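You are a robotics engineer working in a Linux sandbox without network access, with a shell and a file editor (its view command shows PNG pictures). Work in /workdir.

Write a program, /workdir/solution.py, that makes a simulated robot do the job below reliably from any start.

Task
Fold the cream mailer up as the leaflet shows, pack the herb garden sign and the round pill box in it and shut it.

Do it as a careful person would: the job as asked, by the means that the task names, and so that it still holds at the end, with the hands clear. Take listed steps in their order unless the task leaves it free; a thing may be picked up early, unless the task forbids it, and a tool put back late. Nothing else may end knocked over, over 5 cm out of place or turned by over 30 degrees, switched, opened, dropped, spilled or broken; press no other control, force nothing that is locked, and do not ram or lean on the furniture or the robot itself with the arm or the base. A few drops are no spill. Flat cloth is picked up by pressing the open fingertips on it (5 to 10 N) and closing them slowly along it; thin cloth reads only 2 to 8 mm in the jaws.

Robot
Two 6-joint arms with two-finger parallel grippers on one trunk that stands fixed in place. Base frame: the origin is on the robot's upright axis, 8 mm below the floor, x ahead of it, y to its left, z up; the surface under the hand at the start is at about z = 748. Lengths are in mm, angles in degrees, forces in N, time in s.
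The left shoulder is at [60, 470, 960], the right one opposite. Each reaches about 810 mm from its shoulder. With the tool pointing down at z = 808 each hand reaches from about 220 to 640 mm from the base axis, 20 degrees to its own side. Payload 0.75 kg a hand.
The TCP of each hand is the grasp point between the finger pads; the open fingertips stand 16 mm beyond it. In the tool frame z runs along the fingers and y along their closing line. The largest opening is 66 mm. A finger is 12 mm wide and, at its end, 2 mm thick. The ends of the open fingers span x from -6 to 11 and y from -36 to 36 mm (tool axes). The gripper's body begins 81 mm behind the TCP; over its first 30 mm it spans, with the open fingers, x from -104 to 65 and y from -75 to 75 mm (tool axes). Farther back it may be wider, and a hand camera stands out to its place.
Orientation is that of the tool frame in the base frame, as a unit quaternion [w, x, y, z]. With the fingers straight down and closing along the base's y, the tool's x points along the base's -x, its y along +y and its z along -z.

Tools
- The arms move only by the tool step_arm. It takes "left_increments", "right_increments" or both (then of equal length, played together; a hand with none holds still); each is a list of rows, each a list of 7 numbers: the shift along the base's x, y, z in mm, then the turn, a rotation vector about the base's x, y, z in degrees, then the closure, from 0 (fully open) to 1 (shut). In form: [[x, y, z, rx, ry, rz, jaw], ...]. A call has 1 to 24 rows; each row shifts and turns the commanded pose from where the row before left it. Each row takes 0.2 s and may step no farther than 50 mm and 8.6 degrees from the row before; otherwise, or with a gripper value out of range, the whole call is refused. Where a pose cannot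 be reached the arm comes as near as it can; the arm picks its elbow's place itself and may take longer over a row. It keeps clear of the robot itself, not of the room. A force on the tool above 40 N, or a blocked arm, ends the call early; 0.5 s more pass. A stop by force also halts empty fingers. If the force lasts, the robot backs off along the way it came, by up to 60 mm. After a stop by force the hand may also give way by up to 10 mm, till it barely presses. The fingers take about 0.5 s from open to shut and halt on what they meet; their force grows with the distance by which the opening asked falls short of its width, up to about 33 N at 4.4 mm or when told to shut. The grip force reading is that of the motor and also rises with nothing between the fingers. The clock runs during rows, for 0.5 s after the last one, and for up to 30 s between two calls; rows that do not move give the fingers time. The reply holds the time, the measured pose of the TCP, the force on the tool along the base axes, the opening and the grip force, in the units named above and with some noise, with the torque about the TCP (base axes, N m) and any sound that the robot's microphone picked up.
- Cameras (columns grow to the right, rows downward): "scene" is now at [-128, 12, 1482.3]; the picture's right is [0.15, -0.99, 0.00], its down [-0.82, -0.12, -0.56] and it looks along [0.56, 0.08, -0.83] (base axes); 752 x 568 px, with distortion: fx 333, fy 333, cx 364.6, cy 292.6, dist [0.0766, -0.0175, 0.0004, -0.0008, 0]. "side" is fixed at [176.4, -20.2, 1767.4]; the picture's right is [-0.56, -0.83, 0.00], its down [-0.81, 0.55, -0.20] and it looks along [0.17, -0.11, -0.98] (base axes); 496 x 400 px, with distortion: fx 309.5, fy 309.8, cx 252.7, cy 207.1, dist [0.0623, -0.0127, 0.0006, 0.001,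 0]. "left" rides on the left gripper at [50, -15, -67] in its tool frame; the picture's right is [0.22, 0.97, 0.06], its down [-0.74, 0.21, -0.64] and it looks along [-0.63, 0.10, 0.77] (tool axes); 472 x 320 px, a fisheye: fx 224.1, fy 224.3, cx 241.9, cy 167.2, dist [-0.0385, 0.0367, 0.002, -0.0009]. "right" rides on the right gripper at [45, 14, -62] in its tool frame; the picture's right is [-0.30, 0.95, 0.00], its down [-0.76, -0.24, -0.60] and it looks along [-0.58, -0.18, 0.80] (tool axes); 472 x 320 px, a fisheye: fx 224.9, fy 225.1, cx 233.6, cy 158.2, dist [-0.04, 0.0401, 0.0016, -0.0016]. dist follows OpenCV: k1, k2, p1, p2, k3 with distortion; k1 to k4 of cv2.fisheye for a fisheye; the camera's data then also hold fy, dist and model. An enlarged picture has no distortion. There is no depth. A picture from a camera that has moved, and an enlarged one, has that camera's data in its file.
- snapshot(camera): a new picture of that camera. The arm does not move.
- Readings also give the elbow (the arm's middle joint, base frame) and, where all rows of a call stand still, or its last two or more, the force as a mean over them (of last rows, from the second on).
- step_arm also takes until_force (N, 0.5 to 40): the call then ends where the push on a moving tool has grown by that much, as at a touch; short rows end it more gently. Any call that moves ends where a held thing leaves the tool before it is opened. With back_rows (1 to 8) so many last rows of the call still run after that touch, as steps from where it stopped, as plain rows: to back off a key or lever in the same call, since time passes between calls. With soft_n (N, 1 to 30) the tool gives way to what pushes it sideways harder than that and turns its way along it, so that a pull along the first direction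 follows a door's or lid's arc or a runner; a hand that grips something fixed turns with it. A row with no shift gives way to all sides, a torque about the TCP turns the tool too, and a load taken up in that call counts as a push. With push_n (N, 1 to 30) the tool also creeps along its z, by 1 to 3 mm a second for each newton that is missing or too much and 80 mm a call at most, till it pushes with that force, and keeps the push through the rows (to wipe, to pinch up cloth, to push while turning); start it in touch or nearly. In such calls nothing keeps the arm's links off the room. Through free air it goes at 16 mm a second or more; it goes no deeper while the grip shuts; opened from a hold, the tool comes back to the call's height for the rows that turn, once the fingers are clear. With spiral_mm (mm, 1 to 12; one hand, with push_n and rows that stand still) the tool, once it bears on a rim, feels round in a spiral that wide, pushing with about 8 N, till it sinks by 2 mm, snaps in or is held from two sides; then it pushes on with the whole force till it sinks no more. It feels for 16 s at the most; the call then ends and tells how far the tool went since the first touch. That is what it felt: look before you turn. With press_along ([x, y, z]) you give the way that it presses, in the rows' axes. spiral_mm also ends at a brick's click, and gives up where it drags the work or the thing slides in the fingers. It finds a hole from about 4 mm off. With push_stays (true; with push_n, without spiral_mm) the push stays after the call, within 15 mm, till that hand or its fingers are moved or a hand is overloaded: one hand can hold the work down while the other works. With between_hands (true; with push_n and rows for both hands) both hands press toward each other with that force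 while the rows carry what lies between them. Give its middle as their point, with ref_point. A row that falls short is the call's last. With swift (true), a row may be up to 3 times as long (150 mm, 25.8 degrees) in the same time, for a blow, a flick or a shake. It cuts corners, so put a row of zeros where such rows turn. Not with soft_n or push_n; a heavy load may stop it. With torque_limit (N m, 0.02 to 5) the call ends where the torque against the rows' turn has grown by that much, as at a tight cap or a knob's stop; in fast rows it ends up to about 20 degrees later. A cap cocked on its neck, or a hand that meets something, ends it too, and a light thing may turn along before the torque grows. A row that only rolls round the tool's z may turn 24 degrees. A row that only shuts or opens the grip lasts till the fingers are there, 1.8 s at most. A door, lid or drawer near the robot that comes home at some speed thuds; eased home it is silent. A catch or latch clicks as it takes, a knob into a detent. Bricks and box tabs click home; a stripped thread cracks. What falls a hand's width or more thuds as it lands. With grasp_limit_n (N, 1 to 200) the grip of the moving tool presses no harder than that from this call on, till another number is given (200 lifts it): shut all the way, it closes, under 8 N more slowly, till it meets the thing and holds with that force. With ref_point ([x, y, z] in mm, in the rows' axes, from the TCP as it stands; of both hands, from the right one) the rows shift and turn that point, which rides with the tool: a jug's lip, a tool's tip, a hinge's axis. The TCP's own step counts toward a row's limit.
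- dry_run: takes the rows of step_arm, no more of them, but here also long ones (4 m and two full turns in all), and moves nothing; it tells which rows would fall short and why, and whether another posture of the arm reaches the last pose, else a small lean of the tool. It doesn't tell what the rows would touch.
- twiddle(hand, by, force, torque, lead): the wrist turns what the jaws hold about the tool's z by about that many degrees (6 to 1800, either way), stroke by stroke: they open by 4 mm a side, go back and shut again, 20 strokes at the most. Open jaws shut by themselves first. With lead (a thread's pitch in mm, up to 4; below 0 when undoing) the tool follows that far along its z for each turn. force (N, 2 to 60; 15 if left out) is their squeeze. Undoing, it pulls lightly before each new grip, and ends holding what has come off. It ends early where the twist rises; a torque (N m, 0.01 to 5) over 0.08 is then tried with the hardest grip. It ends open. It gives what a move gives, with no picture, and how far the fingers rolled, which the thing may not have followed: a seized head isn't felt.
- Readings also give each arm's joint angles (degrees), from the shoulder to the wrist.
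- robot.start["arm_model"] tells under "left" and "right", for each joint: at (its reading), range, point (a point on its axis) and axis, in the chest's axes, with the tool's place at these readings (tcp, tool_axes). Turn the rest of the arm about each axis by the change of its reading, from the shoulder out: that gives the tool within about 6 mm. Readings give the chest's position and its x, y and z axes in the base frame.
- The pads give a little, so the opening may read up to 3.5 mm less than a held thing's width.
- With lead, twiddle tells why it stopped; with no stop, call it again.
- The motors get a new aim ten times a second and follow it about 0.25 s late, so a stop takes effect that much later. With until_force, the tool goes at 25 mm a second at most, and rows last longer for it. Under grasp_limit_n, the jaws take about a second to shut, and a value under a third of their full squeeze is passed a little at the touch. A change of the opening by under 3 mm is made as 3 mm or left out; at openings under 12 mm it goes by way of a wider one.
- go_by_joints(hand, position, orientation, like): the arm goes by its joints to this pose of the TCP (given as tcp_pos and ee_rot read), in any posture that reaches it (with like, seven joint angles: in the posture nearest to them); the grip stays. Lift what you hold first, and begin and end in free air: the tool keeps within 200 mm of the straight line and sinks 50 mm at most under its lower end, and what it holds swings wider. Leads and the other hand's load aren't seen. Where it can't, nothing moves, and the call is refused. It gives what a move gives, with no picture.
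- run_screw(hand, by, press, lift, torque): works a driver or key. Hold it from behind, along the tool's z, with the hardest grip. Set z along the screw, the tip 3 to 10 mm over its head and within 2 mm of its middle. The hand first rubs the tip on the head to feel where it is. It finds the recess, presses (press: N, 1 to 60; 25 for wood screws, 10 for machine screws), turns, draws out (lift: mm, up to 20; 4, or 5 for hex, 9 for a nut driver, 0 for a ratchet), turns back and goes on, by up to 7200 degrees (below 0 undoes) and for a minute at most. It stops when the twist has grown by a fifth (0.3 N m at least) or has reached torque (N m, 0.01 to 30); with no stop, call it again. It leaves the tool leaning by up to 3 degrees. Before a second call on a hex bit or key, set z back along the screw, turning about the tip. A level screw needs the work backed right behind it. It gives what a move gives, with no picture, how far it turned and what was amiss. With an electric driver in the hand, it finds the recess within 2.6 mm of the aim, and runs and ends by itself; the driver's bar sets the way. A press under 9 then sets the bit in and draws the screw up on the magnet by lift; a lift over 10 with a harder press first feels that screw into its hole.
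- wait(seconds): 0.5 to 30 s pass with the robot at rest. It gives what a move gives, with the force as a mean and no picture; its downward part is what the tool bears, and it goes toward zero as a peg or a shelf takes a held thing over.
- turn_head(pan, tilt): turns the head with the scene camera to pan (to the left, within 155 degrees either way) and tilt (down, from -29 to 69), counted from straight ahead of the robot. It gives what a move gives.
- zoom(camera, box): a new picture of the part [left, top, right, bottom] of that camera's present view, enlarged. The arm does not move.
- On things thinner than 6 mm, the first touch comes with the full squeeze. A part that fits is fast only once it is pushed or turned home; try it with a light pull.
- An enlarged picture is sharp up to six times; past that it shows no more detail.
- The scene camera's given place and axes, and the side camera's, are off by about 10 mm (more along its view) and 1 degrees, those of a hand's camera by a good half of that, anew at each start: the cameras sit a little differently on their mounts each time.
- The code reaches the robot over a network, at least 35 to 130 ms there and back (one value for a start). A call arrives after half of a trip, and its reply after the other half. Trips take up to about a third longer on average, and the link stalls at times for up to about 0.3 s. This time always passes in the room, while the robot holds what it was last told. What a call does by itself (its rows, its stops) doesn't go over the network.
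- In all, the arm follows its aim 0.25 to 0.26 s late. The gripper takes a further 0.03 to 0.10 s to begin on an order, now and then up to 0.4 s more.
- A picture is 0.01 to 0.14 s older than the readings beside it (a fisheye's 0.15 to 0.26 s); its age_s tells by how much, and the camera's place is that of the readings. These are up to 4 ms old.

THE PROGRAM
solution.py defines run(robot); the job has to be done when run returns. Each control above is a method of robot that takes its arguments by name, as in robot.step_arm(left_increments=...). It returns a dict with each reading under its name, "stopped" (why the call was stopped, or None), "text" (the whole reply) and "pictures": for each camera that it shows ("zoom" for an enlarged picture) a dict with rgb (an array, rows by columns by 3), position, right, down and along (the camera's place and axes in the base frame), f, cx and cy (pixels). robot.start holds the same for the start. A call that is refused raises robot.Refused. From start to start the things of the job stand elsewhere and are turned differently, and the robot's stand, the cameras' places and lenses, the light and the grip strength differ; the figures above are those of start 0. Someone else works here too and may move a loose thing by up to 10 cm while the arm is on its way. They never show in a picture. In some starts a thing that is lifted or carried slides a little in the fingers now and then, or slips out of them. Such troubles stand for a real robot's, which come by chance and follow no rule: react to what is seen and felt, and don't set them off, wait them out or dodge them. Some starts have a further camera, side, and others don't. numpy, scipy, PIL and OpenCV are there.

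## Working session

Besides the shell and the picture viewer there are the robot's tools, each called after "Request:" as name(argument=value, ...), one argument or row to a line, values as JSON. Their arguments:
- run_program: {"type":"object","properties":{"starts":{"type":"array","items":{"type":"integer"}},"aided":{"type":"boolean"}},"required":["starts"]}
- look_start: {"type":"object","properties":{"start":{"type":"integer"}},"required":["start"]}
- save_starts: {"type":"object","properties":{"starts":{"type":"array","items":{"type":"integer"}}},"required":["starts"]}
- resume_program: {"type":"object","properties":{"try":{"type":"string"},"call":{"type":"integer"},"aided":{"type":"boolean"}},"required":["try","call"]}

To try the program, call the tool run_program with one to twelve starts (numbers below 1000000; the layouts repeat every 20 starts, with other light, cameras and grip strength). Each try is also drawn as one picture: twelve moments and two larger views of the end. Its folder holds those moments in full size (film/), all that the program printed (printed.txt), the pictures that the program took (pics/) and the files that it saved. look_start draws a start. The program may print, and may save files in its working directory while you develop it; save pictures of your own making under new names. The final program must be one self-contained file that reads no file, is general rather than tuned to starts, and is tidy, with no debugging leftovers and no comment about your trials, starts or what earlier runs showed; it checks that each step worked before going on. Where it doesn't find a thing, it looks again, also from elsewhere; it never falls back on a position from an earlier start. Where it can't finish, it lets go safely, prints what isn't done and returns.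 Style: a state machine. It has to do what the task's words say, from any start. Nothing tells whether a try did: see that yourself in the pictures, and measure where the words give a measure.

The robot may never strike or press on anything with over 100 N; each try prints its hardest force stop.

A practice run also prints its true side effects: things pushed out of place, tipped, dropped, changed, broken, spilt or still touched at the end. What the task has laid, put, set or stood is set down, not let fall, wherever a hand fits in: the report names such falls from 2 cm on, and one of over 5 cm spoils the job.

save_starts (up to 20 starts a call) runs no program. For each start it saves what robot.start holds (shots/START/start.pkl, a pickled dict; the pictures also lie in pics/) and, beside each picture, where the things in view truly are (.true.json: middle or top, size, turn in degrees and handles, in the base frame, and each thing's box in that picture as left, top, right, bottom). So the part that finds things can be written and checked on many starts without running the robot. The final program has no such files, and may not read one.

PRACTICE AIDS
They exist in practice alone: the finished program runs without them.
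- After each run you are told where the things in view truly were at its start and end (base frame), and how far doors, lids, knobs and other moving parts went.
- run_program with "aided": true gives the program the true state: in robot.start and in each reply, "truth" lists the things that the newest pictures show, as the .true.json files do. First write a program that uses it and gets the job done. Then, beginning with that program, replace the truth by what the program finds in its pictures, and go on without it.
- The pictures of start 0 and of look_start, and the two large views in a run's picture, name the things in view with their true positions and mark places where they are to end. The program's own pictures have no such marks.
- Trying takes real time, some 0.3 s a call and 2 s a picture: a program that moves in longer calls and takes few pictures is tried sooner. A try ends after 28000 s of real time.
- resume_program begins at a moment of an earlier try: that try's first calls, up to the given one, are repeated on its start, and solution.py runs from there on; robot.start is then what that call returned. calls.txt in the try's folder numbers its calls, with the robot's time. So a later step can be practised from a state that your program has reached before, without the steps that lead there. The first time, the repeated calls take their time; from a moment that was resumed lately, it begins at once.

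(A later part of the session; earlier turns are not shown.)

```bash
cd /workdir && cat src/vision.py src/survey.py src/dev.py tools/pre.py
```

```text
# ----------------------------------------------------------------------------
# Seeing. A model's edges are projected into a picture and moved till they lie
# on the picture's edges.
# ----------------------------------------------------------------------------


def blur(layer, sigma):
    return cv2.GaussianBlur(layer, (0, 0), max(sigma, 0.3))


def disc(diameter):
    return cv2.getStructuringElement(cv2.MORPH_ELLIPSE, (int(diameter) | 1,) * 2)


class Picture(Camera):
    """The layer `warm` is high on card and low on the table and the robot."""

    def __init__(self, pic):
        super().__init__(pic)
        self.red, self.green, self.blue = cv2.split(np.log(blur(self.rgb.astype(np.float32), 0.7) + 10))
        self.warm = (self.red - 0.75 * self.green) / 0.15
        self.blurred = {}

    def scale(self, point):
        """Pixels to a millimetre."""
        return self.f[0] / np.linalg.norm(point - self.p)

    def shows(self, pixels):
        height, width = self.warm.shape
        return (pixels[..., 0] > 2) & (pixels[..., 0] < width - 3) & (pixels[..., 1] > 2) & (pixels[..., 1] < height - 3)

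    def sample(self, layer, pixels):
        grid = np.clip(pixels, -9, 9999).astype(np.float32).reshape(1, -1, 2)
        return np.hstack([cv2.remap(layer, grid[:, i:i + 30000], None, cv2.INTER_LINEAR, borderMode=cv2.BORDER_REPLICATE)
                          for i in range(0, grid.shape[1], 30000)]).reshape(pixels.shape[:-1])

    def layers(self, scale, slack):
        """`warm` and the dark lines of the card's cut edges, both spread by `slack` mm."""
        if slack not in self.blurred:
            cut = blur(cv2.morphologyEx(self.blue, cv2.MORPH_BLACKHAT, disc(6 * scale + 2)), scale) / 0.3
            self.blurred[slack] = (blur(self.warm, slack * scale / 2),
                                   blur(cv2.dilate(cut, disc(slack * scale)), slack * scale / 2))
        return self.blurred[slack]

    def support(self, edges, points, outward, slack):
        """How well edges at these points agree with the picture, to within `slack` mm."""
        warm, cut = self.layers(self.scale(points.reshape(-1, 3).mean(0)), slack)
        inner, outer = self.project(points - outward * slack), self.project(points + outward * slack)
        strength = np.where(edges.is_cut, self.sample(cut, (inner + outer) / 2), self.sample(warm, inner) - self.sample(warm, outer))
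        return ((np.tanh(np.maximum(strength, -0.3)) - 0.4) * edges.weights * self.shows(outer)).sum(-1)

    def edge_offsets(self, layers, is_line, pixels, normals, reach):
        """How far along its normal each point has a step down in the first layer, or a line in the second."""
        offsets = np.arange(-np.ceil(reach) - 2, np.ceil(reach) + 2.1, 0.5)
        along = pixels[:, None] + normals[:, None] * offsets[:, None]
        level, line = (self.sample(layer, along) for layer in layers)
        strength = np.where(is_line[:, None], line[:, 3:-3], level[:, :-6] - level[:, 6:])
        offsets = offsets[3:-3]
        best = 1 + np.argmax((strength * (1 - 0.3 * (offsets / offsets[-1]) ** 2))[:, 1:-1], 1)
        a, b, c = (strength[np.arange(len(best)), best + i] for i in (-1, 0, 1))
        found = (b > 0.4) & (b >= np.maximum(a, c) * 0.97) & self.shows(pixels)
        return found, offsets[best] + 0.25 * np.clip((a - c) / np.minimum(a - 2 * b + c, -1e-6), -2, 2)

    def fit(self, layers, is_line, pixels_of, normals, spread, reaches):
        """The parameters (each within about its `spread` of zero) that put a model's edge pixels on the picture's edges."""
        normals = normals / (np.linalg.norm(normals, axis=1, keepdims=True) + 1e-9)
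        x, prior = np.zeros(len(spread) + 1), 1 / np.r_[spread, 0.3] ** 2
        for reach in reaches:
            pixels = pixels_of(x[:-1])
            found, offsets = self.edge_offsets(layers, is_line, pixels + normals * (x[-1] * ~is_line)[:, None], normals, reach)
            J = np.column_stack([((pixels_of(x[:-1] + nudge) - pixels) * normals).sum(1) * 10
                                 for nudge in np.eye(len(spread)) / 10] + [~is_line])
            step = np.zeros_like(x)
            for width in np.geomspace(reach / 2, max(0.4, reach / 8), 6):
                weights = found / (1 + ((offsets - J @ step) / width) ** 2) ** 2 / (3 * width) ** 2
                step = np.linalg.solve(J.T @ (J * weights[:, None]) + np.diag(prior), J.T @ (weights * offsets) - prior * x)
            x += step
        return x[:-1], found & (abs(offsets - J @ step) < 1.2), self.shows(pixels)

    def settle(self, layer, points, outward, millimetres, degrees, reach):
        """Shift and turn the camera, by about so much at most, till these edge points lie on steps of the layer."""
        def pixels_of(x):
            return self.lens((points - self.p - x[:3]) @ from_rotvec(x[3:]) @ self.R)

        x, found, _ = self.fit((layer, layer), np.zeros(len(points), bool), pixels_of, self.project(points + outward) - self.project(points),
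                               np.repeat([millimetres, degrees], 3), np.geomspace(reach, 2, 6))
        self.p, self.R = self.p + x[:3], from_rotvec(x[3:]) @ self.R
        return found.sum()


def thinned(edges, count):
    return Edges(*(part[::max(1, len(part) // count)] for part in edges))


def search_mailer(picture, mailer, span, turns, slack, ignored=()):
    """Try the mailer at all places within `span` mm and `turns` degrees, and put it at the best."""
    edges = thinned(seen_edges(mailer.angles, mailer.to_own(picture.p), ignored), 110)
    way = np.arange(-span, span + 0.1, slack)
    shifts = np.array([(x, y, 0) for x in way for y in way])
    yaws = mailer.yaw + np.linspace(-turns, turns, 2 * int(turns / slack * 2.5) + 1)
    scores = np.array([picture.support(edges, mailer.origin + edges.points @ turn(EZ, -yaw) + shifts[:, None],
                                       edges.outward @ turn(EZ, -yaw), slack) for yaw in yaws])
    i, j = np.unravel_index(np.argmax(scores), scores.shape)
    mailer.origin, mailer.yaw = mailer.origin + shifts[j], wrap(yaws[i])


def search_crease(pictures, mailer, name, absent=()):
    def score(picture, angle):
        edges = seen_edges({**mailer.angles, name: angle}, mailer.to_own(picture.p), absent=absent)
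        return picture.support(edges, mailer.to_room(edges.points), edges.outward @ mailer.axes.T, 3)

    step = 1.5 if name in ("back", "lid") else 3
    top = 76 if name == "lid" else 94 if PANELS[name][0] == "floor" else 121
    mailer.angles[name] = max(np.arange(0, top, step), key=lambda angle: sum(score(picture, angle) for picture in pictures))


def fit_mailer(picture, mailer, creases=(), ignored=()):
    """Refine the mailer's place and these creases. Tells which share of its edges is found."""
    scale = picture.scale(mailer.origin)
    edges = seen_edges(mailer.angles, mailer.to_own(picture.p), ignored)

    def changed(x):
        angles = {**mailer.angles, **{name: mailer.angles[name] + a for name, a in zip(creases, x[3:])}}
        return mailer.origin + (x[0], x[1], 0), mailer.yaw + x[2], angles

    def pixels_of(x):
        origin, yaw, angles = changed(x)
        R, t = frames(angles)
        return picture.project(origin + (np.einsum("nij,nj->ni", R[edges.panels], edges.flat) + t[edges.panels]) @ turn(EZ, -yaw))

    normals = picture.project(mailer.to_room(edges.points + edges.outward)) - picture.project(mailer.to_room(edges.points))
    x, found, shown = picture.fit(picture.layers(scale, 0), edges.is_cut, pixels_of, normals,
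                                  [10, 10, 5] + [3] * len(creases), np.maximum(2, vec(7, 4, 2.5, 1.5) * scale))
    mailer.origin, mailer.yaw, angles = changed(x)
    mailer.angles.update(angles)
    return found.sum() / max(shown.sum(), len(shown) / 2)


def fit_camera(picture, mailer):
    """Correct the camera's place by what it sees of the flat blank. Tells how many edge points were found."""
    edges = seen_edges(mailer.angles, mailer.to_own(picture.p))
    edges = Edges(*(part[~edges.is_cut] for part in edges))
    points, outward = mailer.to_room(edges.points * (1, 1, 0) + EZ * CARD), edges.outward @ mailer.axes.T
    p, R, fits = picture.p, picture.R, []

    def score(turned):
        picture.p, picture.R = p, turned
        return picture.support(edges, points, outward, 8)

    for doubt in (0, 3, 9):
        way = np.arange(-doubt, doubt + 0.1, 1.5)
        picture.R = max([R @ from_rotvec((a, b, 0)) for a in way for b in way], key=score)
        found = picture.settle(np.exp(picture.blue) / 50, points, outward, 2 + 2 * doubt, 1 + doubt / 3, 6 + 2 * doubt)
        fits.append((found, picture.p, picture.R))
    found, picture.p, picture.R = max(fits, key=lambda fit: fit[0])
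    return found


def fit_fingers(picture):
    """Correct a hand camera's place, given in the tool's frame, by the outline of the open fingertips."""
    sides = (((-4.8, 32.7, -4.5), (-1.3, 32.7, 15.5)), ((-1.3, 32.7, 15.5), (7.4, 32.7, 15.5)), ((7.4, 36.7, 15.5), (13, 42, -4.5)))
    points, outward = [], []
    for s in (1, -1):
        for a, b in np.array(sides) * (1, s, 1):
            points += list(np.linspace(a, b, 9)[1:-1])
            outward += [s * unit(np.cross(b - a, a - picture.p))] * 7
    return picture.settle(-np.exp(picture.green) / 50, np.array(points), np.array(outward), 5, 0.8, 12)


def shows_shut(picture, mailer):
    """Seen from a side, nothing stands out over the front, back and far edges of a shut box's top."""
    far = -np.sign(mailer.to_own(picture.p)[1])
    corners = mailer.to_room(np.array([(-55.5, -85, 61.5), (-55.5, 89, 63), (55, 89, 63), (55, -85, 61)]) * (1, far, 1))
    falls = []
    for a, b in zip(corners, corners[1:]):
        points, outward = np.linspace(a, b, 22)[1:-1], far * unit(np.cross(b - a, a - picture.p))
        inside, outside = (picture.sample(picture.warm, picture.project(points + outward * way)) for way in (-5, 5))
        falls += list(inside - outside > 0.5)
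    picture.debug = np.mean(falls)
    return np.mean(falls) > 0.88


def track(picture, mailer, changed, span):
    """Follow the mailer after these creases were worked on. Tells which share of its edges is found."""
    moved = hanging_on(changed)
    if span > 20:
        search_mailer(picture, mailer, span, 40, 10, moved)
    stayed = fit_mailer(picture, mailer, (), moved), mailer.origin, mailer.yaw
    search_mailer(picture, mailer, 18, 7, 3, moved)
    if fit_mailer(picture, mailer, (), moved) < stayed[0]:
        mailer.origin, mailer.yaw = stayed[1:]
    for index, name in enumerate(changed):
        search_crease([picture], mailer, name, hanging_on(changed[index + 1:]))
    creases = [name for name, angle in mailer.angles.items() if name in moved or angle and name in ("back", "lid")]
    fit_mailer(picture, mailer, creases)
    return fit_mailer(picture, mailer, creases)


# ----------------------------------------------------------------------------
# The cameras, and their calibration and the arms' against the flat blank.
# ----------------------------------------------------------------------------

WORK_PLACE = vec(350, 0, 742)
WORK_AREA = np.array([(x, y, WORK_PLACE[2]) for x in (230, 760) for y in (-540, 540)])


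class Eyes:
    def __init__(self, rig):
        self.rig = rig
        rig.call("turn_head", pan=0, tilt=55)
        self.scene = Camera(rig.call("snapshot", camera="scene")["pictures"]["scene"])

    def view(self, points, margin=0.0):
        """An enlarged picture from the head that holds these points."""
        pixels = self.scene.project(np.vstack([points + margin * way for way in (EX, -EX, EY, -EY)]))
        whole = vec(*self.scene.rgb.shape[1::-1])
        half = whole / 2 * np.clip((np.ptp(pixels, axis=0) / whole).max(), 1 / 6, 1)
        middle = np.clip((pixels.min(0) + pixels.max(0)) / 2, half, whole - half)
        reply = self.rig.call("zoom", camera="scene", box=[*(middle - half).tolist(), *(middle + half).tolist()])
        picture = Picture(reply["pictures"]["zoom"])
        picture.p, picture.R = self.scene.p, self.scene.R
        return picture

    def from_hand(self, arm):
        picture = Picture(self.rig.call("snapshot", camera=arm.hand)["pictures"][arm.hand])
        picture.p, picture.R = arm.camera_place(*arm.pose)
        return picture


# The fingertips' place and the hand's lean for each calibration picture.
CALIBRATION_POSES = (((0, -230, 150), (90, 10, 90)), ((-40, -130, 120), (90, 10, 0)), ((0, -200, 80), (90, 20, 60)),
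                     ((-40, -120, 55), (60, 10, 10)), ((130, -140, 55), (120, 15, 70)), ((20, -110, 70), (90, 48, 90)),
                     ((0, -230, 55), (90, 35, 100)), ((-50, -150, 50), (60, 12, 110)), ((70, -210, 50), (90, 6, 170)),
                     ((90, -110, 50), (0, 17, 180)))
# How far off they may be: the camera's mount, the joints' zeros, the shoulder's place, the joints' flex.
ARM_SPREAD = np.repeat([6, 0.6, 3, 2, 0.6], [3, 3, 6, 3, 6])
BLANK_SPREAD = vec(30, 30, 20, 3)
Sighting = namedtuple("Sighting", "arm read statics p R")


def solve_arms(arms, mailer, sightings, mounts_known=False):
    """Fit the arms' errors and the blank's place to where the hands' cameras stood in the blank's frame."""
    place = np.r_[mailer.origin, mailer.yaw]

    def misfits(x):
        mailer.origin, (mailer.yaw,) = np.split(place + x[:4] * BLANK_SPREAD, [3])
        for arm, own in zip(arms, x[4:].reshape(2, -1)):
            shift, spin, arm.offsets, arm.shift, flex = np.split(own * ARM_SPREAD, [3, 6, 12, 15])
            arm.flex = JOINT_FLEX_PER_NM + flex
            if not mounts_known:
                arm.mount = arm.given_mount[0] + shift, from_rotvec(spin) @ arm.given_mount[1]
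        axes, rows = mailer.axes, [x]
        for seen in sightings:
            p, R = seen.arm.camera_place(*seen.arm.to_true(*seen.read, seen.statics))
            rows += [mailer.origin + axes @ (seen.p + 100 * seen.R[:, 2]) - p - 100 * R[:, 2], 3 * rotvec(axes @ seen.R @ R.T)]
        return np.concatenate(rows)

    x = np.zeros(4 + 2 * len(ARM_SPREAD))
    for _ in range(3):
        rest = misfits(x)
        slopes = np.column_stack([(misfits(x + nudge) - rest) * 100 for nudge in np.eye(len(x)) / 100])
        x = x - np.linalg.lstsq(slopes, rest, rcond=None)[0]
    return abs(misfits(x)[len(x):]).reshape(-1, 6).max(1)


def calibrate(rig, eyes, mailer):
    scene = mailer.to_own(eyes.scene.p), mailer.axes.T @ eyes.scene.R
    arms, sightings, shots = list(rig.arms.values()), [], {name: [] for name in HANDS}

    def solve(**options):
        while (misfits := solve_arms(arms, mailer, sightings, **options)).max(initial=0) > 3:
            rig.note('drop', misfits.max())
            del sightings[np.argmax(misfits)]
        eyes.scene.p, eyes.scene.R = mailer.to_room(scene[0]), mailer.axes @ scene[1]
        for arm in arms:
            arm.aim = arm.pose
        return misfits

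    for point, way in CALIBRATION_POSES:
        place = Mailer((WORK_PLACE[0], np.clip(mailer.origin[1] / 3, -40, 40), mailer.origin[2]))
        rig.move({name: [Hand(rig, place, name).at(point, lean(*way), OPEN)] * 2 for name in HANDS}, 40)
        for arm in arms:
            picture = eyes.from_hand(arm)
            shots[arm.hand].append(picture)
            if fit_camera(picture, mailer) > 60:
                sightings.append(Sighting(arm, arm.read, arm_statics(arm.hand, *arm.read), mailer.to_own(picture.p), mailer.axes.T @ picture.R))
        solve()
    for arm in arms:
        steady = Picture({**shots[arm.hand][0].data, "rgb": np.percentile([shot.rgb for shot in shots[arm.hand]], 85, axis=0)})
        steady.p, steady.R = arm.mount
        if fit_fingers(steady) < 24 or sum(seen.arm is arm for seen in sightings) < 7:
            raise Trouble("the %s hand's camera does not see enough to calibrate the arm" % arm.hand)
        rig.note(arm.hand, steady.p - arm.mount[0])
        arm.mount = steady.p, steady.R
    rig.note('calibrated', solve(mounts_known=True), mailer.origin, mailer.yaw)

import pickle, time, json, builtins, traceback, os
np.set_printoptions(precision=1, suppress=True, linewidth=200)
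def say(*a, **k):
    with open("out.txt", "a") as f: builtins.print(*a, file=f, **k)
ab = lambda n: n.replace('left ','L').replace('right ','R').replace('front ear','fear').replace('back ear','bear')
def freeze(o):
    if isinstance(o, (Arm, Mailer, Item, Table, Camera, Eyes)):
        d = {k: v for k, v in o.__dict__.items() if k not in ('rig', 'data')}
        if 'rgb' in d: d['rgb'] = np.zeros(d['rgb'].shape[:2] + (0,))
        if 'obstacles' in d: d['obstacles'] = d['obstacles'].astype(np.int16)
        return {'__': type(o).__name__, **freeze(d)}
    if isinstance(o, dict): return {k: freeze(v) for k, v in o.items()}
    if isinstance(o, list): return [freeze(v) for v in o]
    return o
def thaw(o):
    if isinstance(o, dict):
        d = {k: thaw(v) for k, v in o.items()}
        if '__' not in d: return d
        c = globals()[d.pop('__')]; x = c.__new__(c); x.__dict__.update(d); return x
    return [thaw(v) for v in o] if isinstance(o, list) else o
class DevRig(Rig):
    def __init__(s, robot, state=None):
        s.T = {}; s.n = 0; s.t = 0; s.op = ''; s.shown = {}
        if state is None: Rig.__init__(s, robot)
        else: s.robot = robot; s.heard = []; s.arms = {h: thaw(state[h]) for h in HANDS}; s.n = state['n']; s.T = state['T']; s.shown = true_angles(s.T)
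        s.job = job = Job(s); s.mailer = job.mailer
        if state:
            job.mailer.__dict__.update(state['mailer']); job.__dict__.update(thaw(state['job']))
            if job.eyes: job.eyes.rig = s
        s.truth(robot.start)
    def truth(s, r):
        s.fresh = []
        for t in r.get("truth") or []:
            n = t["name"].replace("cream mailer ", ""); s.T[n] = t; s.fresh.append(n)
    def call(s, name, **kw):
        try: r = Rig.call(s, name, **kw)
        except Exception as e: say('   !! refused', e); raise
        s.n += 1; s.truth(r)
        extra = [l for l in r["text"].split("\n") if not l.startswith(("t:", "left_", "right_", "chest", "head", "stops so far")) and "joints allow" not in l]
        who = [f.name for f in traceback.extract_stack() if f.name not in ('move', 'go', 'call', 'view', 'peek')][-1]
        if extra and name == 'step_arm': say("   !!", s.n, who, [e[:200] for e in extra])
        s.t = r.get('t', s.t)
        P = {k: dict(p, rgb=cv2.imencode('.jpg', np.asarray(p['rgb']), [cv2.IMWRITE_JPEG_QUALITY, 97, cv2.IMWRITE_JPEG_SAMPLING_FACTOR, cv2.IMWRITE_JPEG_SAMPLING_FACTOR_444])[1]) for k, p in (r.get('pictures') or {}).items()}
        s.log(dict(r, pictures=P, call=name, args=kw, tag=s.op or who)); s.op = ''
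        return r
    def log(s, rec):
        rec['n'] = s.n
        rec["state"] = dict(n=s.n, T=s.T, mailer=s.mailer.__dict__, **freeze(s.arms))
        rec["state"]['job'] = freeze({k: v for k, v in s.job.__dict__.items() if k not in ('rig', 'mailer', 'hands', 'left', 'right')})
        with open("log.pkl", "ab") as f: pickle.dump(rec, f)
    def note(s, *a): say('    .', s.n, *[round(float(x), 2) if isinstance(x, (float, np.floating)) else x for x in a])
    def mark(s, op):
        say('#', s.n, 't=%.0f' % s.t, op); s.log(dict(call='mark', tag=op))
    def move(s, paths, speed=30, free=False, **o):
        Rig.move(s, paths, speed, free, **o)
        for h in paths:
            a = s.arms[h]; m = a.miss()[:3] @ s.mailer.axes
            if np.linalg.norm(m) > 9: say('   ', s.n, h[0], 'miss', m, 'F', a.force, 'w', a.width)
    def true_place(s):
        m = s.T.get("cream mailer")
        return 'off %s %.1f%s' % (s.mailer.to_own(np.array(m['centre']))[:2], wrap(m['yaw'] + 90 - s.mailer.yaw), ' TILT %s' % m['tilt'] if m.get('tilt') else '') if 'cream mailer' in s.fresh else ''
    def peek(s, tag=''):
        if not s.T or not PEEK: return
        s.op = tag; s.job.eyes.view(s.mailer.to_room([(-90, -190, 0), (-90, 190, 0), (130, 0, 130)]))
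        new = {n: a for n, a in true_angles(s.T).items() if abs(a - s.shown.get(n, 0)) > 1.5}; s.shown.update(new)
        say("   ==", s.n, tag, s.true_place(), " ".join("%s=%.0f" % (ab(n), a) for n, a in new.items()))
    def compare(s, changed, share):
        A = true_angles({n: s.T[n] for n in s.fresh}); m = s.mailer; s.shown.update(A)
        say("   look", s.n, '%.2f' % share, m.origin[:2], '%.0f' % m.yaw, s.true_place(), " ".join("%s=%.0f%s" % (ab(n), a, '/%.0f' % A[n] if abs(a - A.get(n, a)) > 1.5 else '') for n, a in m.angles.items() if n in changed or abs(a - A.get(n, a)) > 16))
PEEK = True
def run(robot):
    g = DevRig(robot, STATE); job = g.job; state = getattr(job, FIRST); fails = 0
    try:
        while state:
            g.mark(state.__name__)
            if state.__name__ == LAST: break
            try: state = state(); fails = 0
            except Trouble as e:
                say('TROUBLE', e); g.peek('trouble'); fails += 1; job.let_go()
                if fails >= TRIES: say('GIVE UP'); break
        else: g.mark('done')
    except Exception: say('CRASH', traceback.format_exc()[-700:])
import sys; sys.path[:0]=['/workdir/tools']
for _f in('core','model','vision','arm','rig','survey','things','fold','carry','job','geom','dev'): exec(open(f'/workdir/src/{_f}.py').read())
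from lg import load; from mont import mont
import pickle
np.set_printoptions(precision=2,suppress=True,linewidth=200)
import json,glob,time
def start_truth(s):
    T={}
    for f in sorted(glob.glob(f'/workdir/shots/{s}/pics/*.true.json')):
        j=json.load(open(f))
        for t in (j['things'] if 'things' in j else list(j.values())[0]): T[t['name']]=t
    return T
def draw(pic,m,text=''):
    im=np.ascontiguousarray(pic.rgb[:,:,::-1]); e=seen_edges(m.angles,m.to_own(pic.p))
    for (u,v),c in zip(pic.project(m.to_room(e.points)),e.is_cut):
        if abs(u)<9999 and abs(v)<9999: cv2.circle(im,(int(u*16),int(v*16)),20,(255,255,0) if c else (0,0,255),-1,cv2.LINE_AA,4)
    cv2.putText(im,text,(4,22),0,0.7,(0,255,255),2); return im
def armof(r,h): A=Arm.__new__(Arm); A.__dict__.update(r['state'][h]); return A
def mailerof(r): m=Mailer((0,0,0)); m.__dict__.update(r['state']['mailer']); return m
```

```bash
cd /workdir && cat src/fold.py
```

```text
# ----------------------------------------------------------------------------
# Folding. Card springs back by about half, so a flap that has to stay is
# folded far past its place.
# ----------------------------------------------------------------------------


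def slide(hands, way, table):
    """Drag the card over the table along a way of (origin, yaw), with a fingertip of each hand in the middle of a panel."""
    rig, mailer, R = hands[0].rig, hands[0].mailer, lean(100, 35, 90)
    spots = [(0, -120), (35, -120), (-35, -120), (30, -185), (-30, -185)]
    if mailer.angles["back"] < 3:
        spots += [(85, -108), (170, -100)]

    def finger(hand, spot, place, height=0.0, force=NO_FORCE):
        return hand.about(Mailer(*place).to_room(hand.mirror @ vec(*spot, CARD + 3))).at(EZ * height, R, force=force)

    def strain(hand, spot):
        ends = [finger(hand, spot, place)[:2] for place in (way[0], way[-1])]
        return sum(max(0, 275 - p[0], arm_joints(hand.name, p, R)[1] - 570, 20 - depth_in(table.top, p)) for p, R in ends)

    def dragging(hand, spot):
        """Friction presses a finger that moves away from the robot harder down, so that one is given less."""
        ahead = finger(hand, spot, way[-1])[0] - finger(hand, spot, way[0])[0]
        ahead /= max(10, np.linalg.norm(ahead))
        press = 9 - 3 * ahead @ unit((1, -SIDE[hand.name], 0))
        return [finger(hand, spot, place, 0, 4 * ahead * (place is not way[0]) - EZ * press) for place in way]

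    chosen = {hand: min(spots, key=lambda spot: strain(hand, spot)) for hand in hands}
    rig.move({hand.name: [finger(hand, spot, way[0], z) for z in (60, 10)] for hand, spot in chosen.items()}, free=True)
    rig.move({hand.name: dragging(hand, spot)[:1] for hand, spot in chosen.items()}, 4)
    rig.move({hand.name: dragging(hand, spot) for hand, spot in chosen.items()}, 10)
    mailer.origin, mailer.yaw = way[-1]
    rig.move({hand.name: hand.way_home(60) for hand in hands}, 40)


def scoop(hand, holder, edge, outward, hinge, axis, R, pad, top, preload, moment):
    """Lift a flat edge by friction: a fingertip on the table presses against it and follows it round its crease."""
    edge, outward, hinge = vec(*edge, 1), vec(*outward, 0), vec(*hinge, 1)
    lift = moment / np.linalg.norm(np.cross(edge - hinge, axis))

    def lifted(a, push=0.0, off=0.0, rise=0.0):
        swing = turn(axis, a)
        force = swing @ (EZ * lift * min(1, a / 10) - outward * push) if push else NO_FORCE
        return hand.at(hinge + swing @ (edge + outward * off - hinge) + EZ * rise, R, OPEN, pad, force)

    before = edge + outward * 9
    hand.go(hand.at(before + EZ * 70, R, OPEN, pad), hand.at(before + EZ * 12, R, OPEN, pad), free=True)
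    hand.go(hand.at(before, R, OPEN, pad, -EZ * 2), hand.at(edge, R, OPEN, pad, -EZ * 2), speed=4)
    brace = vec(outward[0], -outward[1], 0) * preload * 0.7
    hand.rig.move({holder.name: [holder.here(force=brace - EZ * 26)],
                   hand.name: [hand.at(edge, R, OPEN, pad, -outward * preload - EZ * 2)] * 2})
    rise = 0.0
    for stage in np.split(steps(0, top, 12), 4):
        hand.go(*[lifted(a, preload, rise=rise) for a in stage], speed=20)
        hand.rig.peek('lift')
        if np.linalg.norm(hand.arm.miss()[:2]) > 20:
            break
        rise = np.clip(rise - 0.6 * hand.arm.miss()[2], 0, 7)
    hand.rig.move({holder.name: [holder.here(force=-EZ * 20)],
                   hand.name: [lifted(a, preload / 2) for a in steps(top, top / 2, 4)] + [lifted(top / 2, off=18)]}, 15)


def hold_for_lid(left):
    left.press(-28, 22, lean(90, 42, 90))


def start_back_wall(left, right):
    scoop(right, left, (204, -103), (0.94, -0.34), (54, -103), -EY, lean(160, 6, 70), -1, 48, 8, 240)
    right.home()


def behind_lid(right, a, r, y, push=0.0, tilt=50):
    return right.at((54 + r * cosd(a), y, r * sind(a)), lean(95, tilt, 90), force=push * vec(-sind(a), 0, cosd(a)))


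def lift_lid(right, top):
    """Go under the tuck flap's corner and carry it round the back wall's crease."""
    corner = on_panel("tuck", 236, -72, **right.mailer.angles)
    rest = atan2d(corner[2], corner[0] - 54)
    entry = max(2.0, rest - 10)
    tilt = np.interp(entry, (2, 10), (44, 50))
    right.go(right.at((200, -190, 130), lean(95, tilt, 90)), behind_lid(right, entry + 4, 184, -150, tilt=tilt),
             behind_lid(right, entry + 2, 184, -95, tilt=tilt), free=True)
    right.go(behind_lid(right, entry, 184, -84, tilt=tilt), behind_lid(right, entry, 184, -64, tilt=tilt),
             behind_lid(right, entry + 6, 182, -50), speed=8)
    right.rig.peek('under')
    right.go(*[behind_lid(right, a, 180, -50) for a in steps(entry + 6, top, 10)], speed=20)


def leave_lid(right, top, rest):
    right.go(*[behind_lid(right, a, 180, -52) for a in steps(top, rest - 12, 5)], behind_lid(right, rest - 12, 190, -170), speed=25)
    right.home()


def raise_back_wall(left, right):
    lift_lid(right, 98)
    right.rig.peek('up')
    leave_lid(right, 98, 42)


def set_back_wall(left, right):
    left.go(left.here(), left.here((-10, -30, 40)))
    left.press(0, -175, lean(100, 35, 100), above=40)
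    lift_lid(right, 100)
    over = [behind_lid(right, 110, 165, -50), behind_lid(right, 120, 145, -48), behind_lid(right, 130, 125, -45, 2)]
    right.go(*over, speed=20)
    right.rig.peek('over')
    right.go(behind_lid(right, 133, 90, -30, 2, 35), behind_lid(right, 135, 64, -15, 4, 35), speed=15)
    right.go(right.at((4, -15, 37), lean(95, 35, 90), force=(-4.5, 0, -13)), speed=6)
    right.rig.peek('press')
    right.go(behind_lid(right, 135, 60, -15, 2, 35),
             behind_lid(right, 133, 90, -30, 0, 35), *over[::-1], speed=18)
    leave_lid(right, 110, 78)


def hold_for_front(left):
    left.press(-15, -70, lean(84, 40, 84), 58)


def start_front_wall(left, right):
    scoop(right, left, (-115, 22), (-1, 0), (-54, 22), EY, lean(60, 15, 100), 1, 33, 10.8, 200)
    right.go(right.here(EZ * 30))


def raise_front_wall(left, right):
    def under(a, r, push=0.0):
        R = lean(np.interp(a, (50, 110), (20, 5)), np.interp(a, (50, 110), (18, 23)), np.interp(a, (70, 130), (90, 115)))
        way = min(a + 12, 160) if a > 120 else a
        return right.at((-54 - r * cosd(a), 55, 2 + r * sind(a)), R, 33, 1, push * vec(sind(way), 0, cosd(way)))

    def at_edge(a, push=0.0, off=0.0):
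        point = (-54 - 61 * cosd(a) + 3 - off, 55, max(1, 61 * sind(a) - 10))
        return right.at(point, lean(20, 18, 90), np.interp(a, (25, 70), (OPEN, 33)), 1, push * vec(1, 0, 0.4))

    rest = right.mailer.angles["front"]
    left.go(left.here(), left.here((0, -25, 20)))
    left.press(12, -172, lean(90, 36, 90), above=20)
    right.go(*[right.at((-124, 55, z), lean(20, 18, 90), OPEN, 1) for z in (80, 12 + 50 * sind(rest))], speed=15, free=True)
    right.go(at_edge(rest, off=12), at_edge(rest), at_edge(rest + 4, 5), *[at_edge(a, 5) for a in steps(rest + 4, 70, 5)], speed=8)
    right.rig.peek('edge')
    right.go(*[under(a, 51, 4) for a in steps(70, 135, 6)], speed=12)
    right.rig.peek('over')
    right.go(under(147, 53, 14), speed=6)
    right.rig.peek('press')
    right.go(*[under(a, 50) for a in steps(147, 70, 7)], right.at((-85, 50, 110), lean(20, 18, 90), 33, 1), speed=15)
    right.home()


# For each ear: its angle, the hand's lean (bearing, tilt) and the opening of the jaws.
EAR_WAYS = {"back": ((-40, 95, 40, 56), (45, 90, 40, 56), (90, 80, 28, 56), (120, 62, 17, 50), (165, 25, 14, 40)),
            "front": ((-40, 85, 40, 0), (45, 90, 38, 0), (90, 100, 27, 0), (120, 125, 20, 0), (165, 150, 14, 0))}


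def fold_ear(hand, wall):
    """Sweep an ear round its crease with one fingertip, low down so that its wall does not tip."""
    ways = np.array(EAR_WAYS[wall], float).T
    x = {"back": 66, "front": -66}[wall]

    def finger(point, a):
        toward, tilt, gap = (np.interp(a, ways[0], w) for w in ways[1:])
        return hand.at(point, lean(toward, tilt, 90), gap, -1)

    def behind(a):
        ear = "right %s ear" % wall
        return finger(on_panel(ear, x, -121, -3, **{wall: hand.mailer.angles[wall], ear: a}), a)

    outside = vec(x * 1.35, -122, 12)
    hand.go(finger(outside + (0, -70, 50), -40), finger(outside + (0, -25, 4), -40), free=True)
    hand.go(finger(outside, -40), *[behind(a) for a in steps(-15, 90, 7)], speed=10)
    hand.rig.peek(wall + ' ear')
    hand.go(*[behind(a) for a in steps(90, 170, 7)], speed=10)
    hand.rig.peek(wall + ' ear')
    hand.go(*[behind(a) for a in steps(170, 65, 7)], finger((x / 2.5, -160, 50), 45), speed=18)


ACROSS = lean(0, 17, 180)


def hold_floor(hand):
    """Press on the floor with one finger, the jaws astride this hand's own side wall."""
    spot = vec(3, -60, CARD + 1)
    hand.go(hand.at((-30, -150, 120), ACROSS, OPEN, -1), hand.at(spot + EZ * 95, ACROSS, OPEN, -1),
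            hand.at(spot + EZ * 12, ACROSS, OPEN, -1), free=True)
    hand.go(hand.at(spot, ACROSS, OPEN, -1), hand.at(spot, ACROSS, OPEN, -1, -EZ * 20), speed=5)


def leave_box(hand):
    x, y, _ = hand.tip()
    gap = OPEN * (1 - hand.arm.jaw)
    hand.go(hand.here(), hand.here(EZ * 20), hand.at((x - 3, y, 95), ACROSS, gap), hand.at((-25, -200, 130), ACROSS, gap))
    hand.home()


def start_side(hand, holder):
    R, preload = lean(90, 6, 180), 7
    hand.go(hand.at((0, -224, 80), R, OPEN, 1), hand.at((0, -224, 13), R, OPEN, 1), free=True)
    hand.go(hand.at((0, -222, 1), R, OPEN, 1, -EZ * 2), hand.at((0, -213.7, 1), R, OPEN, 1, -EZ * 2), speed=4)
    hand.rig.move({holder.name: [holder.here(force=(0, preload / 2, -20))],
                   hand.name: [hand.at((0, -213.7, 1), R, OPEN, 1, (0, preload, -2))]})
    hand.go(*[hand.at((0, y, z), R, OPEN, 1, (0, preload * share, 1.5)) for y, z, share in (
        (-213, 8, 1), (-211, 17, 1), (-207, 27, 1), (-200, 37, 0.8), (-191, 46, 0.6), (-180, 53, 0.5))])
    hand.rig.peek('lift')
    hand.rig.move({holder.name: [holder.here(force=-EZ * 20)],
                   hand.name: [hand.at((0, y, z), R, OPEN, 1) for y, z in ((-195, 46), (-207, 35), (-225, 30), (-230, 70))]}, 15)


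def behind_side(hand, a, r, R, push=0.0):
    return hand.at((0, -88.2 - r * cosd(a), MID + r * sind(a)), R, force=push * vec(0, sind(a), cosd(a)))


def raise_side(hand):
    R = lean(90, 42, 90)
    hand.go(hand.at((0, -250, 70), R), hand.at((0, -230, 12), R), free=True)
    hand.go(hand.at((0, -217, 4), R), hand.at((0, -198, 4), R),
            *[behind_side(hand, a, r, R, 1) for a, r in ((8, 105), (16, 98), (25, 88), (35, 75), (48, 60))], speed=8)
    hand.rig.peek('under')
    hand.go(*[behind_side(hand, a, 54, R, 2.5) for a in steps(48, 88, 5)], speed=10)
    hand.rig.peek('raise')
    hand.go(*[behind_side(hand, a, 56, R) for a in steps(88, 40, 3)], hand.at((0, -190, 45), R), speed=20)


def crease_top(hand):
    """Bend the stiff crease on top of the outer wall, with the strip beyond it clamped in the jaws."""
    def at_crease(a, tilt, gap, back=0.0, out=0.0):
        R = turn(EX, tilt) @ lean(0, 8, 180)
        point = on_panel("right outer", -15, -149.2, MID, right_outer=a) - R[:, 2] * back
        return hand.at(point, R, gap, force=out * vec(0, -sind(a), -cosd(a)))

    rest = hand.mailer.angles[hand.name + " outer"]
    hand.go(hand.here((0, -20, 30)), at_crease(rest, 15, OPEN, 85), at_crease(rest, 15, OPEN, 10), free=True)
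    hand.go(at_crease(rest + 5, 15, 45, -2), at_crease(65, 15, 14, -2.5), speed=8)
    hand.go(at_crease(72, 15, 0, -2.5), at_crease(72, 15, 0, -2.5))
    hand.rig.peek('clamp')
    hand.go(*[at_crease(a, tilt, 0, back, 2.5) for a, tilt, back in steps(vec(72, 15, -2.5), vec(5, -16, 0.5), 10)])
    hand.rig.peek('crease')
    hand.go(*[at_crease(a, tilt, 0, 1) for a, tilt in steps(vec(5, -16), vec(40, 0), 5)])
    hand.go(at_crease(40, 0, 40, 2), at_crease(40, 0, 40, 2), at_crease(40, 5, 40, 80))


def on_ears(hand, wall, force=0.0, rise=0.0, roll=0.0):
    """A waypoint with a finger on the sloping edge of each ear; `roll` lowers the one on the back ear."""
    x, y, z = on_panel("right back ear", 105.3, -119.7, MID, back=wall, right_back_ear=88)
    return hand.at((0, y + 15, z - 1.5 + rise), turn(EY, roll) @ lean(90, 64, 90), min(OPEN, 2 * x - 16), force=-EZ * force)


def press_ears(hand):
    first = min(hand.mailer.angles["front"], hand.mailer.angles["back"], 85) - 3
    hand.go(hand.at((0, -130, 110), lean(90, 64, 90), OPEN), on_ears(hand, first, rise=22), free=True)
    hand.go(*[on_ears(hand, first, force) for force in (0, 7, 7)], speed=6)
    hand.go(*[on_ears(hand, *state) for state in steps(vec(first, 7), vec(92, 13), 8)])
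    hand.rig.peek('ears')


def astride(hand, outer, inner, inward=0.0, down=0.0):
    """A waypoint with one fingertip outside the side wall and one inside, each given as (y, z)."""
    (y, z), (dy, dz) = np.add(outer, inner) / 2, np.subtract(inner, outer)
    R = turn(EX, atan2d(dz, dy)) @ lean(0, np.interp(y, (-140, -100), (8, 15)), 180)
    return hand.at((np.interp(z, (20, 50), (-3, -8)), y, z), R, min(OPEN, np.hypot(dy, dz)), force=(0, inward, -down))


def roll_side(hand):
    """The outer finger stands the outer wall up while the inner finger rolls the inner wall down."""
    angles = {"right " + panel: hand.mailer.angles[hand.name + " " + panel] for panel in ("outer", "top", "inner")}
    y = min(-159, on_panel("right inner", 0, -216, **angles)[1] - 24)
    hand.go(astride(hand, (y - 66, 110), (y - 2, 126)), astride(hand, (y - 64, 60), (y, 77)), free=True)
    over = 11 * (angles["right top"] + angles["right inner"] > 90)
    hand.go(astride(hand, (-163, 58), (-100, 76 + over), 1), astride(hand, (-133, 46), (-70 - over / 2, 65 + over), 1.5), speed=10)
    hand.rig.peek('raise')
    hand.go(astride(hand, (-116, 47), (-58, 65 + over), 2), astride(hand, (-104, 50), (-53, 65 + over / 2), 2), speed=7)
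    for inward in (2.5, 3.7, 5, 6.5):
        hand.go(astride(hand, (-89, 52), (-48, 62), inward), speed=7)
        hand.rig.note('upright', inward, hand.tip())
        if hand.tip()[1] > -70:
            break
    hand.rig.peek('over')
    hand.go(astride(hand, (-89, 40), (-50, 40), inward - 1.5, 2), astride(hand, (-90, 17), (-56, 17)), speed=7)
    hand.rig.peek('low')
    hand.go(*[astride(hand, (-90, z), (y, z)) for y, z in steps(vec(-56, 17), vec(-82, 23), 7)], grasp_limit_n=20)
    for draw_tabs_home in (stroke_down, wring, wring):
        if "click" not in hand.rig.heard:
            draw_tabs_home(hand)
    hand.go(*[astride(hand, (-99, z), (-73, z)) for z in (45, 80)], speed=15)


def stroke_down(hand):
    """Pinch the rolled wall and bear down till the fingers slide, which draws the tabs into their slots."""
    def pinch(z, gap=0.0, down=0.0):
        return astride(hand, (-85 - gap / 2, z), (-85 + gap / 2, z), 0, down)

    hand.go(pinch(24), pinch(24), grasp_limit_n=20)
    hand.rig.peek('pinch')
    for down in (12, 17, 22, 27):
        hand.go(pinch(17, 0, down), speed=4, grasp_limit_n=10)
        z = hand.tip()[2]
        hand.rig.note('stroke', down, z, hand.arm.force[2], hand.arm.width)
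        if z < 13 or "click" in hand.rig.heard:
            break
    hand.rig.peek('press')
    hand.go(pinch(z), pinch(z, 17), pinch(z, 17), pinch(24, 17), speed=10, grasp_limit_n=200)


def wring(hand):
    """Pinch the rolled wall hard near its top and tip the hand over the box: the inner finger draws the inner wall down."""
    def pinch(tilt, down=0.0, gap=0.0):
        inner = vec(-6, -80.5, 62.5 - (16 + 9 * sind(tilt)) / cosd(tilt))
        across = turn(EX, -tilt) @ EY * (9 + 16 * sind(tilt)) / cosd(tilt)
        return hand.at(inner - across / 2, turn(EX, -tilt) @ lean(0, 15, 180), gap, force=-EZ * down)

    hand.go(pinch(0, gap=15), speed=10)
    hand.rig.peek('up')
    hand.go(*[pinch(0)] * 4, pinch(0, 12))
    for tilt in (8, 14, 20):
        hand.go(pinch(tilt - 3, 12), pinch(tilt, 12))
        hand.rig.note('wring', tilt, hand.tip(), hand.arm.force, hand.arm.width)
        hand.rig.peek('wring')
        if "click" in hand.rig.heard:
            break
    hand.go(pinch(tilt), pinch(tilt, gap=25), pinch(tilt, gap=25), pinch(0, gap=17))


def press_ridge(hand, force=20):
    def over(z, down=0.0):
        return hand.at((-4, -84, z), lean(25, 19, 180), 4, force=-EZ * down)

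    hand.go(over(90), over(76), free=True)
    hand.go(over(65), over(63, force), speed=5)
    hand.rig.peek('ridge')


def haul(hand, way):
    """Draw the box along a way of (origin, yaw) by its locked side wall."""
    def grip(z, gap):
        return hand.at((-6, -85, z), ACROSS, gap)

    hand.go(grip(125, 40), grip(80, 40), free=True)
    hand.go(grip(45, 40), grip(45, 0), grip(45, 0), speed=10, grasp_limit_n=16)
    path = []
    for hand.mailer.origin, hand.mailer.yaw in way:
        path.append(grip(47, 0))
    hand.go(*path, speed=10)
    hand.go(grip(45, 40), grip(45, 40), grip(100, 40), speed=15, grasp_limit_n=200)
    hand.home()


def hold_front(hand, y, tilt):
    """Clamp the front wall and bear down on it."""
    def finger(x, z, gap, aside=0.0, force=0.0):
        return hand.at((x, y - aside, z), lean(90, tilt, 90), gap, -1, -EZ * force)

    hand.go(finger(-60, 120, OPEN, y + 200), finger(-65, 90, OPEN, 20), finger(-44, 75, OPEN), free=True)
    hand.go(finger(-44, 47, OPEN), *[finger(x, 47, gap) for x, gap in steps(vec(-44, OPEN), vec(-54, 0), 6)], finger(-54, 47, 0),
            finger(-54, 47, 0, force=18), speed=12)


def leave_front(hand):
    hand.go(hand.here(), hand.here(gap=30), hand.here(-EX * 8, 50), hand.here(-EX * 22, OPEN), hand.here((-22, 0, 30), OPEN),
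            hand.here((-50, -30, 45), OPEN), hand.at((-80, -250, 150), lean(90, 20, 90), OPEN))


def fold_tuck(hand, top=122):
    """Clamp the tuck flap's end and twist it about its crease."""
    lid = hand.mailer.angles["lid"]

    def grip(a, gap=0.0, out=0.0):
        point = on_panel("tuck", 256, -50 - out, MID, back=90, lid=lid, tuck=a)
        return hand.at(point, turn(-EY, lid + a) @ lean(90, 82, -90), gap)

    turning = [hand.at((10, -260, 200), lean(90, tilt, yaw), 50) for tilt, yaw in ((40, 45), (60, -20))]
    hand.go(*turning, grip(0, 50, 130), grip(0, 50, 40), free=True)
    hand.go(grip(0, 50), grip(0, 15), grip(0), grip(0), speed=15)
    hand.rig.peek('clamp')
    hand.go(*[grip(a) for a in steps(0, top, 18)])
    hand.rig.peek('tuck')
    hand.go(*[grip(a) for a in steps(top, 68, 8)], grip(68, 25), grip(68, 25), grip(68, 25, 110), turning[0])
    hand.home()


def fold_wing(hand):
    """Sweep a wing round with the near finger, then squeeze it flat against the lid, the far finger behind the lid."""
    R, lid = lean(90, 62, 90), hand.mailer.angles["lid"]

    def behind(a, push=0.0):
        point = on_panel("right wing", 170, -117, -3, back=90, lid=lid, right_wing=a)
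        return hand.at(point, R, OPEN, 1, push * vec(-cosd(a), sind(a), 0))

    def squeeze(gap):
        return hand.at(on_panel("lid", 170, -50, 4, back=90, lid=lid), R, gap)

    hand.go(hand.at((75, -200, 135), R, OPEN, 1), hand.at((75, -140, 118), R, OPEN, 1), free=True)
    hand.go(behind(-25), *[behind(a, 1.5) for a in steps(-10, 50, 5)], speed=10)
    hand.rig.peek('wing')
    hand.go(*[behind(a, 1.5) for a in steps(50, 130, 7)], speed=10)
    hand.rig.peek('wing')
    hand.go(*[squeeze(gap) for gap in steps(OPEN, 7, 6)], squeeze(7))
    hand.rig.peek('squeeze')
    hand.go(squeeze(35), squeeze(OPEN), *[behind(a) for a in steps(135, 75, 4)], hand.at((15, -190, 130), R, OPEN, 1), speed=18)
    hand.home()


def roof(hand, lid, tuck, gap=62.0, force=0.0, off=0.0, y=-12):
    """A waypoint with the near fingertip on the tuck flap and the far one behind the lid."""
    swing = turn(EY, min(40, 29 + gap / 2 - lid))
    point = on_panel("tuck", 221 + gap / 2, y, -1 - off, back=90, lid=lid, tuck=tuck) + swing @ EZ * 3
    return hand.at(point, swing @ lean(90, 48, 90), gap, 1, force * vec(np.interp(lid, (28, 54), (-0.45, 0.3)), 0, -1))


def sinking(lid):
    """For an angle of the lid: that of the tuck flap, the opening of the jaws and their push."""
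    return vec(lid, *(np.interp(lid, (26, 54, 67), values) for values in ((108, 114, 108), (54, 62, 62), (4.5, 4.5, 4.5))))


def hold_side(hand):
    """Bear down on the side wall, with the hand lying low and clear of the lid."""
    def over(z, force=0.0, y=-83.5):
        return hand.at((-25, y, z), lean(90, 62, 90), force=-EZ * force)

    hand.go(over(110, y=-120), over(79), free=True)
    hand.go(over(67), over(66, 18), speed=5)


def bend_tuck(hand):
    """Bend the tuck flap under and start the lid on its way. Tells how far the lid should have come."""
    lid, tuck = hand.mailer.angles["lid"], hand.mailer.angles["tuck"]
    bent = min(lid + 20, 44)
    hand.go(*[roof(hand, lid, tuck, off=off, y=y) for off, y in ((25, -170), (25, -12), (12, -12))], free=True)
    hand.go(*[roof(hand, *state) for state in steps(vec(lid, tuck, 62, 0), vec(bent, 108, 62, 4.5), 6)], speed=8)
    hand.rig.peek('roof')
    hand.go(*[roof(hand, *sinking(a)) for a in steps(bent, bent + 9, 4)], speed=8)
    return bent + 9


def tuck_in(hand, lid):
    hand.go(*[roof(hand, *sinking(a)) for a in steps(lid, 54, 8)], speed=10)
    hand.rig.peek('entry')
    hand.go(*[roof(hand, *sinking(a)) for a in steps(54, 67, 5)], speed=10)
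    hand.rig.peek('in')


def press_lid(hand, lid=70):
    """Tells whether the lid went all the way down."""
    def on_lid(a, force=0.0, rise=0.0):
        return hand.at(on_panel("lid", 172, -10, -3, back=90, lid=a) + EZ * rise, lean(90, 48, 90), OPEN, -1, -EZ * force)

    if hand.tip()[1] < -100:
        hand.go(on_lid(lid, rise=45), on_lid(lid, rise=10), free=True)
    hand.go(on_lid(lid, 6), *[on_lid(a, 8) for a in steps(lid, 90, 6)], speed=6)
    if hand.tip()[2] > 67:
        hand.go(on_lid(90, 15), speed=6)
    hand.rig.peek('down')
    hand.rig.note('lid', hand.tip())
    down = hand.tip()[2] < 70
    hand.go(hand.here(), hand.here(EZ * 40))
    hand.home()
    return down
```

```bash
cd /workdir && cat tools/lg.py && ls runs | tail -40 | tr '\n' ' ' && cat src/rig.py && ls tmp/*.py | tr '\n' ' '
```

```text
import pickle,glob,cv2
def load(run,pics=True):
    run=str(run)
    if '.' in run: a,b=run.split('.'); d=f'/workdir/runs/{int(a):03d}_start{b}'
    else: d=glob.glob(f'/workdir/runs/{int(run):03d}_*')[0] if run.isdigit() else f'/workdir/runs/{run}'
    out=[]
    with open(d+'/log.pkl','rb') as f:
        while True:
            try: out.append(pickle.load(f))
            except (EOFError,pickle.UnpicklingError): break
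    for r in out:
        for p in (r.get('pictures') or {}).values():
            if pics and p['rgb'].ndim<3: p['rgb']=cv2.imdecode(p['rgb'],1)
    return out
054_start7 055_start11 056_start18 056_start2 056_start3 056_start7 056_start8 056_start9 057_start9 058_start3 059_start14 059_start19 059_start2 059_start3 059_start7 059_start8 060_start14 061_start14 062_start14 063_start14 064_start14 065_start14 066_start14 067_start0 067_start1 067_start10 067_start4 067_start5 067_start6 068_start4 069_start4 070_start4 071_start4 072_start4 073_start12 073_start13 073_start14 073_start15 073_start16 073_start17 

# ----------------------------------------------------------------------------
# Moves. They are written for the right hand in the mailer's frame; the left
# hand makes their mirror image.
# ----------------------------------------------------------------------------

TIP = vec(3.5, 0, 16)
OPEN = 66.0
NO_FORCE = np.zeros(3)


class Trouble(Exception):
    """A step did not go as it should."""


def lean(toward, tilt, yaw):
    """The tool turned by yaw about the upright, then tilted so that the fingers point to the bearing `toward`."""
    return turn(turn(EZ, toward) @ EY, -tilt) @ turn(EZ, yaw) @ DOWN


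class Rig:
    def __init__(self, robot):
        self.robot = robot
        self.arms = {name: Arm(name, robot.start) for name in HANDS}
        self.heard = []

    def call(self, name, **arguments):
        try:
            reply = getattr(self.robot, name)(**arguments)
        except self.robot.Refused as refusal:
            for arm in self.arms.values():
                arm.restart()
            raise Trouble("%s was refused: %s" % (name, refusal))
        if "left_tcp_pos" in reply:
            for arm in self.arms.values():
                arm.take(reply)
        for line in reply["text"].split("\n"):
            if line.startswith("heard:"):
                self.heard += [word.strip() for word in line[6:].split(",")]
        return reply

    def rows(self, arm, path, speed):
        """Cut a path of (position, orientation, closure, force) into rows."""
        rows = []
        (p0, R0), jaw0, f0 = arm.aim, arm.jaw, arm.push
        for p, R, jaw, f in path:
            spin = rotvec(R @ R0.T)
            n = int(np.ceil(max(0.5, np.linalg.norm(p - p0) / speed, np.linalg.norm(spin) / 7, np.linalg.norm(f - f0) / 5)))
            rows += [(p0 + (p - p0) * s, from_rotvec(spin * s) @ R0, jaw0 + (jaw - jaw0) * s, f0 + (f - f0) * s)
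                     for s in steps(0, 1, n)]
            p0, R0, jaw0, f0 = p, R, jaw, f
        return rows

    def move(self, paths, speed=30, free=False, **options):
        """Play the hands' paths together. After a free move the arms learn what they missed by."""
        rows = {name: self.rows(self.arms[name], path, speed) for name, path in paths.items()}
        count = max(map(len, rows.values()))
        done = 0
        while done < count:
            batch = range(done, min(count, done + 24))
            reply = self.call("step_arm", **options, **{
                name + "_increments": [self.arms[name].row_to(*own[min(i, len(own) - 1)]) for i in batch]
                for name, own in rows.items()})
            short = re.search(r"out of reach.*?row (\d+).*?short by ([\d.]+) mm and ([\d.]+)", reply["text"])
            if not (reply["stopped"] or short):
                done += len(batch)
                continue
            for name in rows:
                self.arms[name].restart()
            if short and (float(short[2]) > 12 or float(short[3]) > 5):
                raise Trouble("a pose is out of the arm's reach")
            if not short and "left the tool" not in reply["stopped"]:
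                raise Trouble(reply["stopped"])
            done += int((short or re.search(r"row (\d+)", reply["stopped"]))[1])
            count = count if short else max(count, done + 1)
        if free:
            for name in rows:
                self.arms[name].learn()


class Hand:
    def __init__(self, rig, mailer, name):
        self.rig, self.mailer, self.name, self.arm = rig, mailer, name, rig.arms[name]
        self.mirror = np.diag([1.0, -SIDE[name], 1.0])
        self.load = None

    def about(self, origin):
        """The same hand, working about this point in the base's axes."""
        return Hand(self.rig, Mailer(origin), self.name)

    def at(self, point, R, gap=0.0, pad=0, force=NO_FORCE):
        """A waypoint that puts a fingertip (pad -1 or 1), or the point between the two, at `point`."""
        axes = self.mailer.axes @ self.mirror
        R = axes @ R @ self.mirror
        tip = self.mirror @ (TIP + EY * pad * gap / 2)
        return self.mailer.origin + axes @ np.asarray(point, float) - R @ tip, R, 1 - gap / OPEN, axes @ np.asarray(force, float)

    def here(self, shift=NO_FORCE, gap=None, force=NO_FORCE):
        axes = self.mailer.axes @ self.mirror
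        p, R = self.arm.aim
        return p + axes @ np.asarray(shift, float), R, self.arm.jaw if gap is None else 1 - gap / OPEN, axes @ np.asarray(force, float)

    def tip(self):
        p, R = self.arm.pose
        return self.mirror @ self.mailer.axes.T @ (p + R @ TIP - self.mailer.origin)

    def go(self, *path, speed=30, free=False, **options):
        self.rig.move({self.name: path}, speed, free, **options)

    def way_home(self, height=130):
        rise = max(0.0, height - self.tip()[2])
        home = self.about((380, -25, self.mailer.origin[2])).at((0, -255, 150), lean(90, 20, 90), OPEN * (1 - self.arm.jaw))
        return [self.here(), self.here(EZ * rise), home]

    def home(self, height=130):
        self.go(*self.way_home(height), speed=40)

    def press(self, x, y, R, gap=OPEN, pad=0, force=20.0, above=80):
        """Hold the card down with the fingertips."""
        point = vec(x, y, CARD + 5 * abs(R[2, 0]))
        self.go(self.at(point + vec(0, -0.3, 1) * above, R, gap, pad), self.at(point + EZ * 12, R, gap, pad), free=True)
        self.go(self.at(point, R, gap, pad), self.at(point, R, gap, pad, -EZ * force), speed=5)
tmp/ea.py tmp/feat.py tmp/final.py tmp/fit.py tmp/fit2.py tmp/fit3.py tmp/fr.py tmp/g.py tmp/g2.py tmp/jm.py tmp/jm2.py tmp/jm3.py tmp/lanes.py tmp/lay.py tmp/lay2.py tmp/ov.py tmp/pnp.py tmp/pv2.py tmp/q.py tmp/s1.py tmp/s2.py tmp/s3.py tmp/s4.py tmp/s5.py tmp/sing.py tmp/sw.py tmp/t1.py tmp/t10.py tmp/t11.py tmp/t12.py tmp/t13.py tmp/t2.py tmp/t3.py tmp/t4.py tmp/t5.py tmp/t6.py tmp/t7.py tmp/t8.py tmp/t9.py tmp/top.py tmp/x1.py tmp/x2.py tmp/x3.py 
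```

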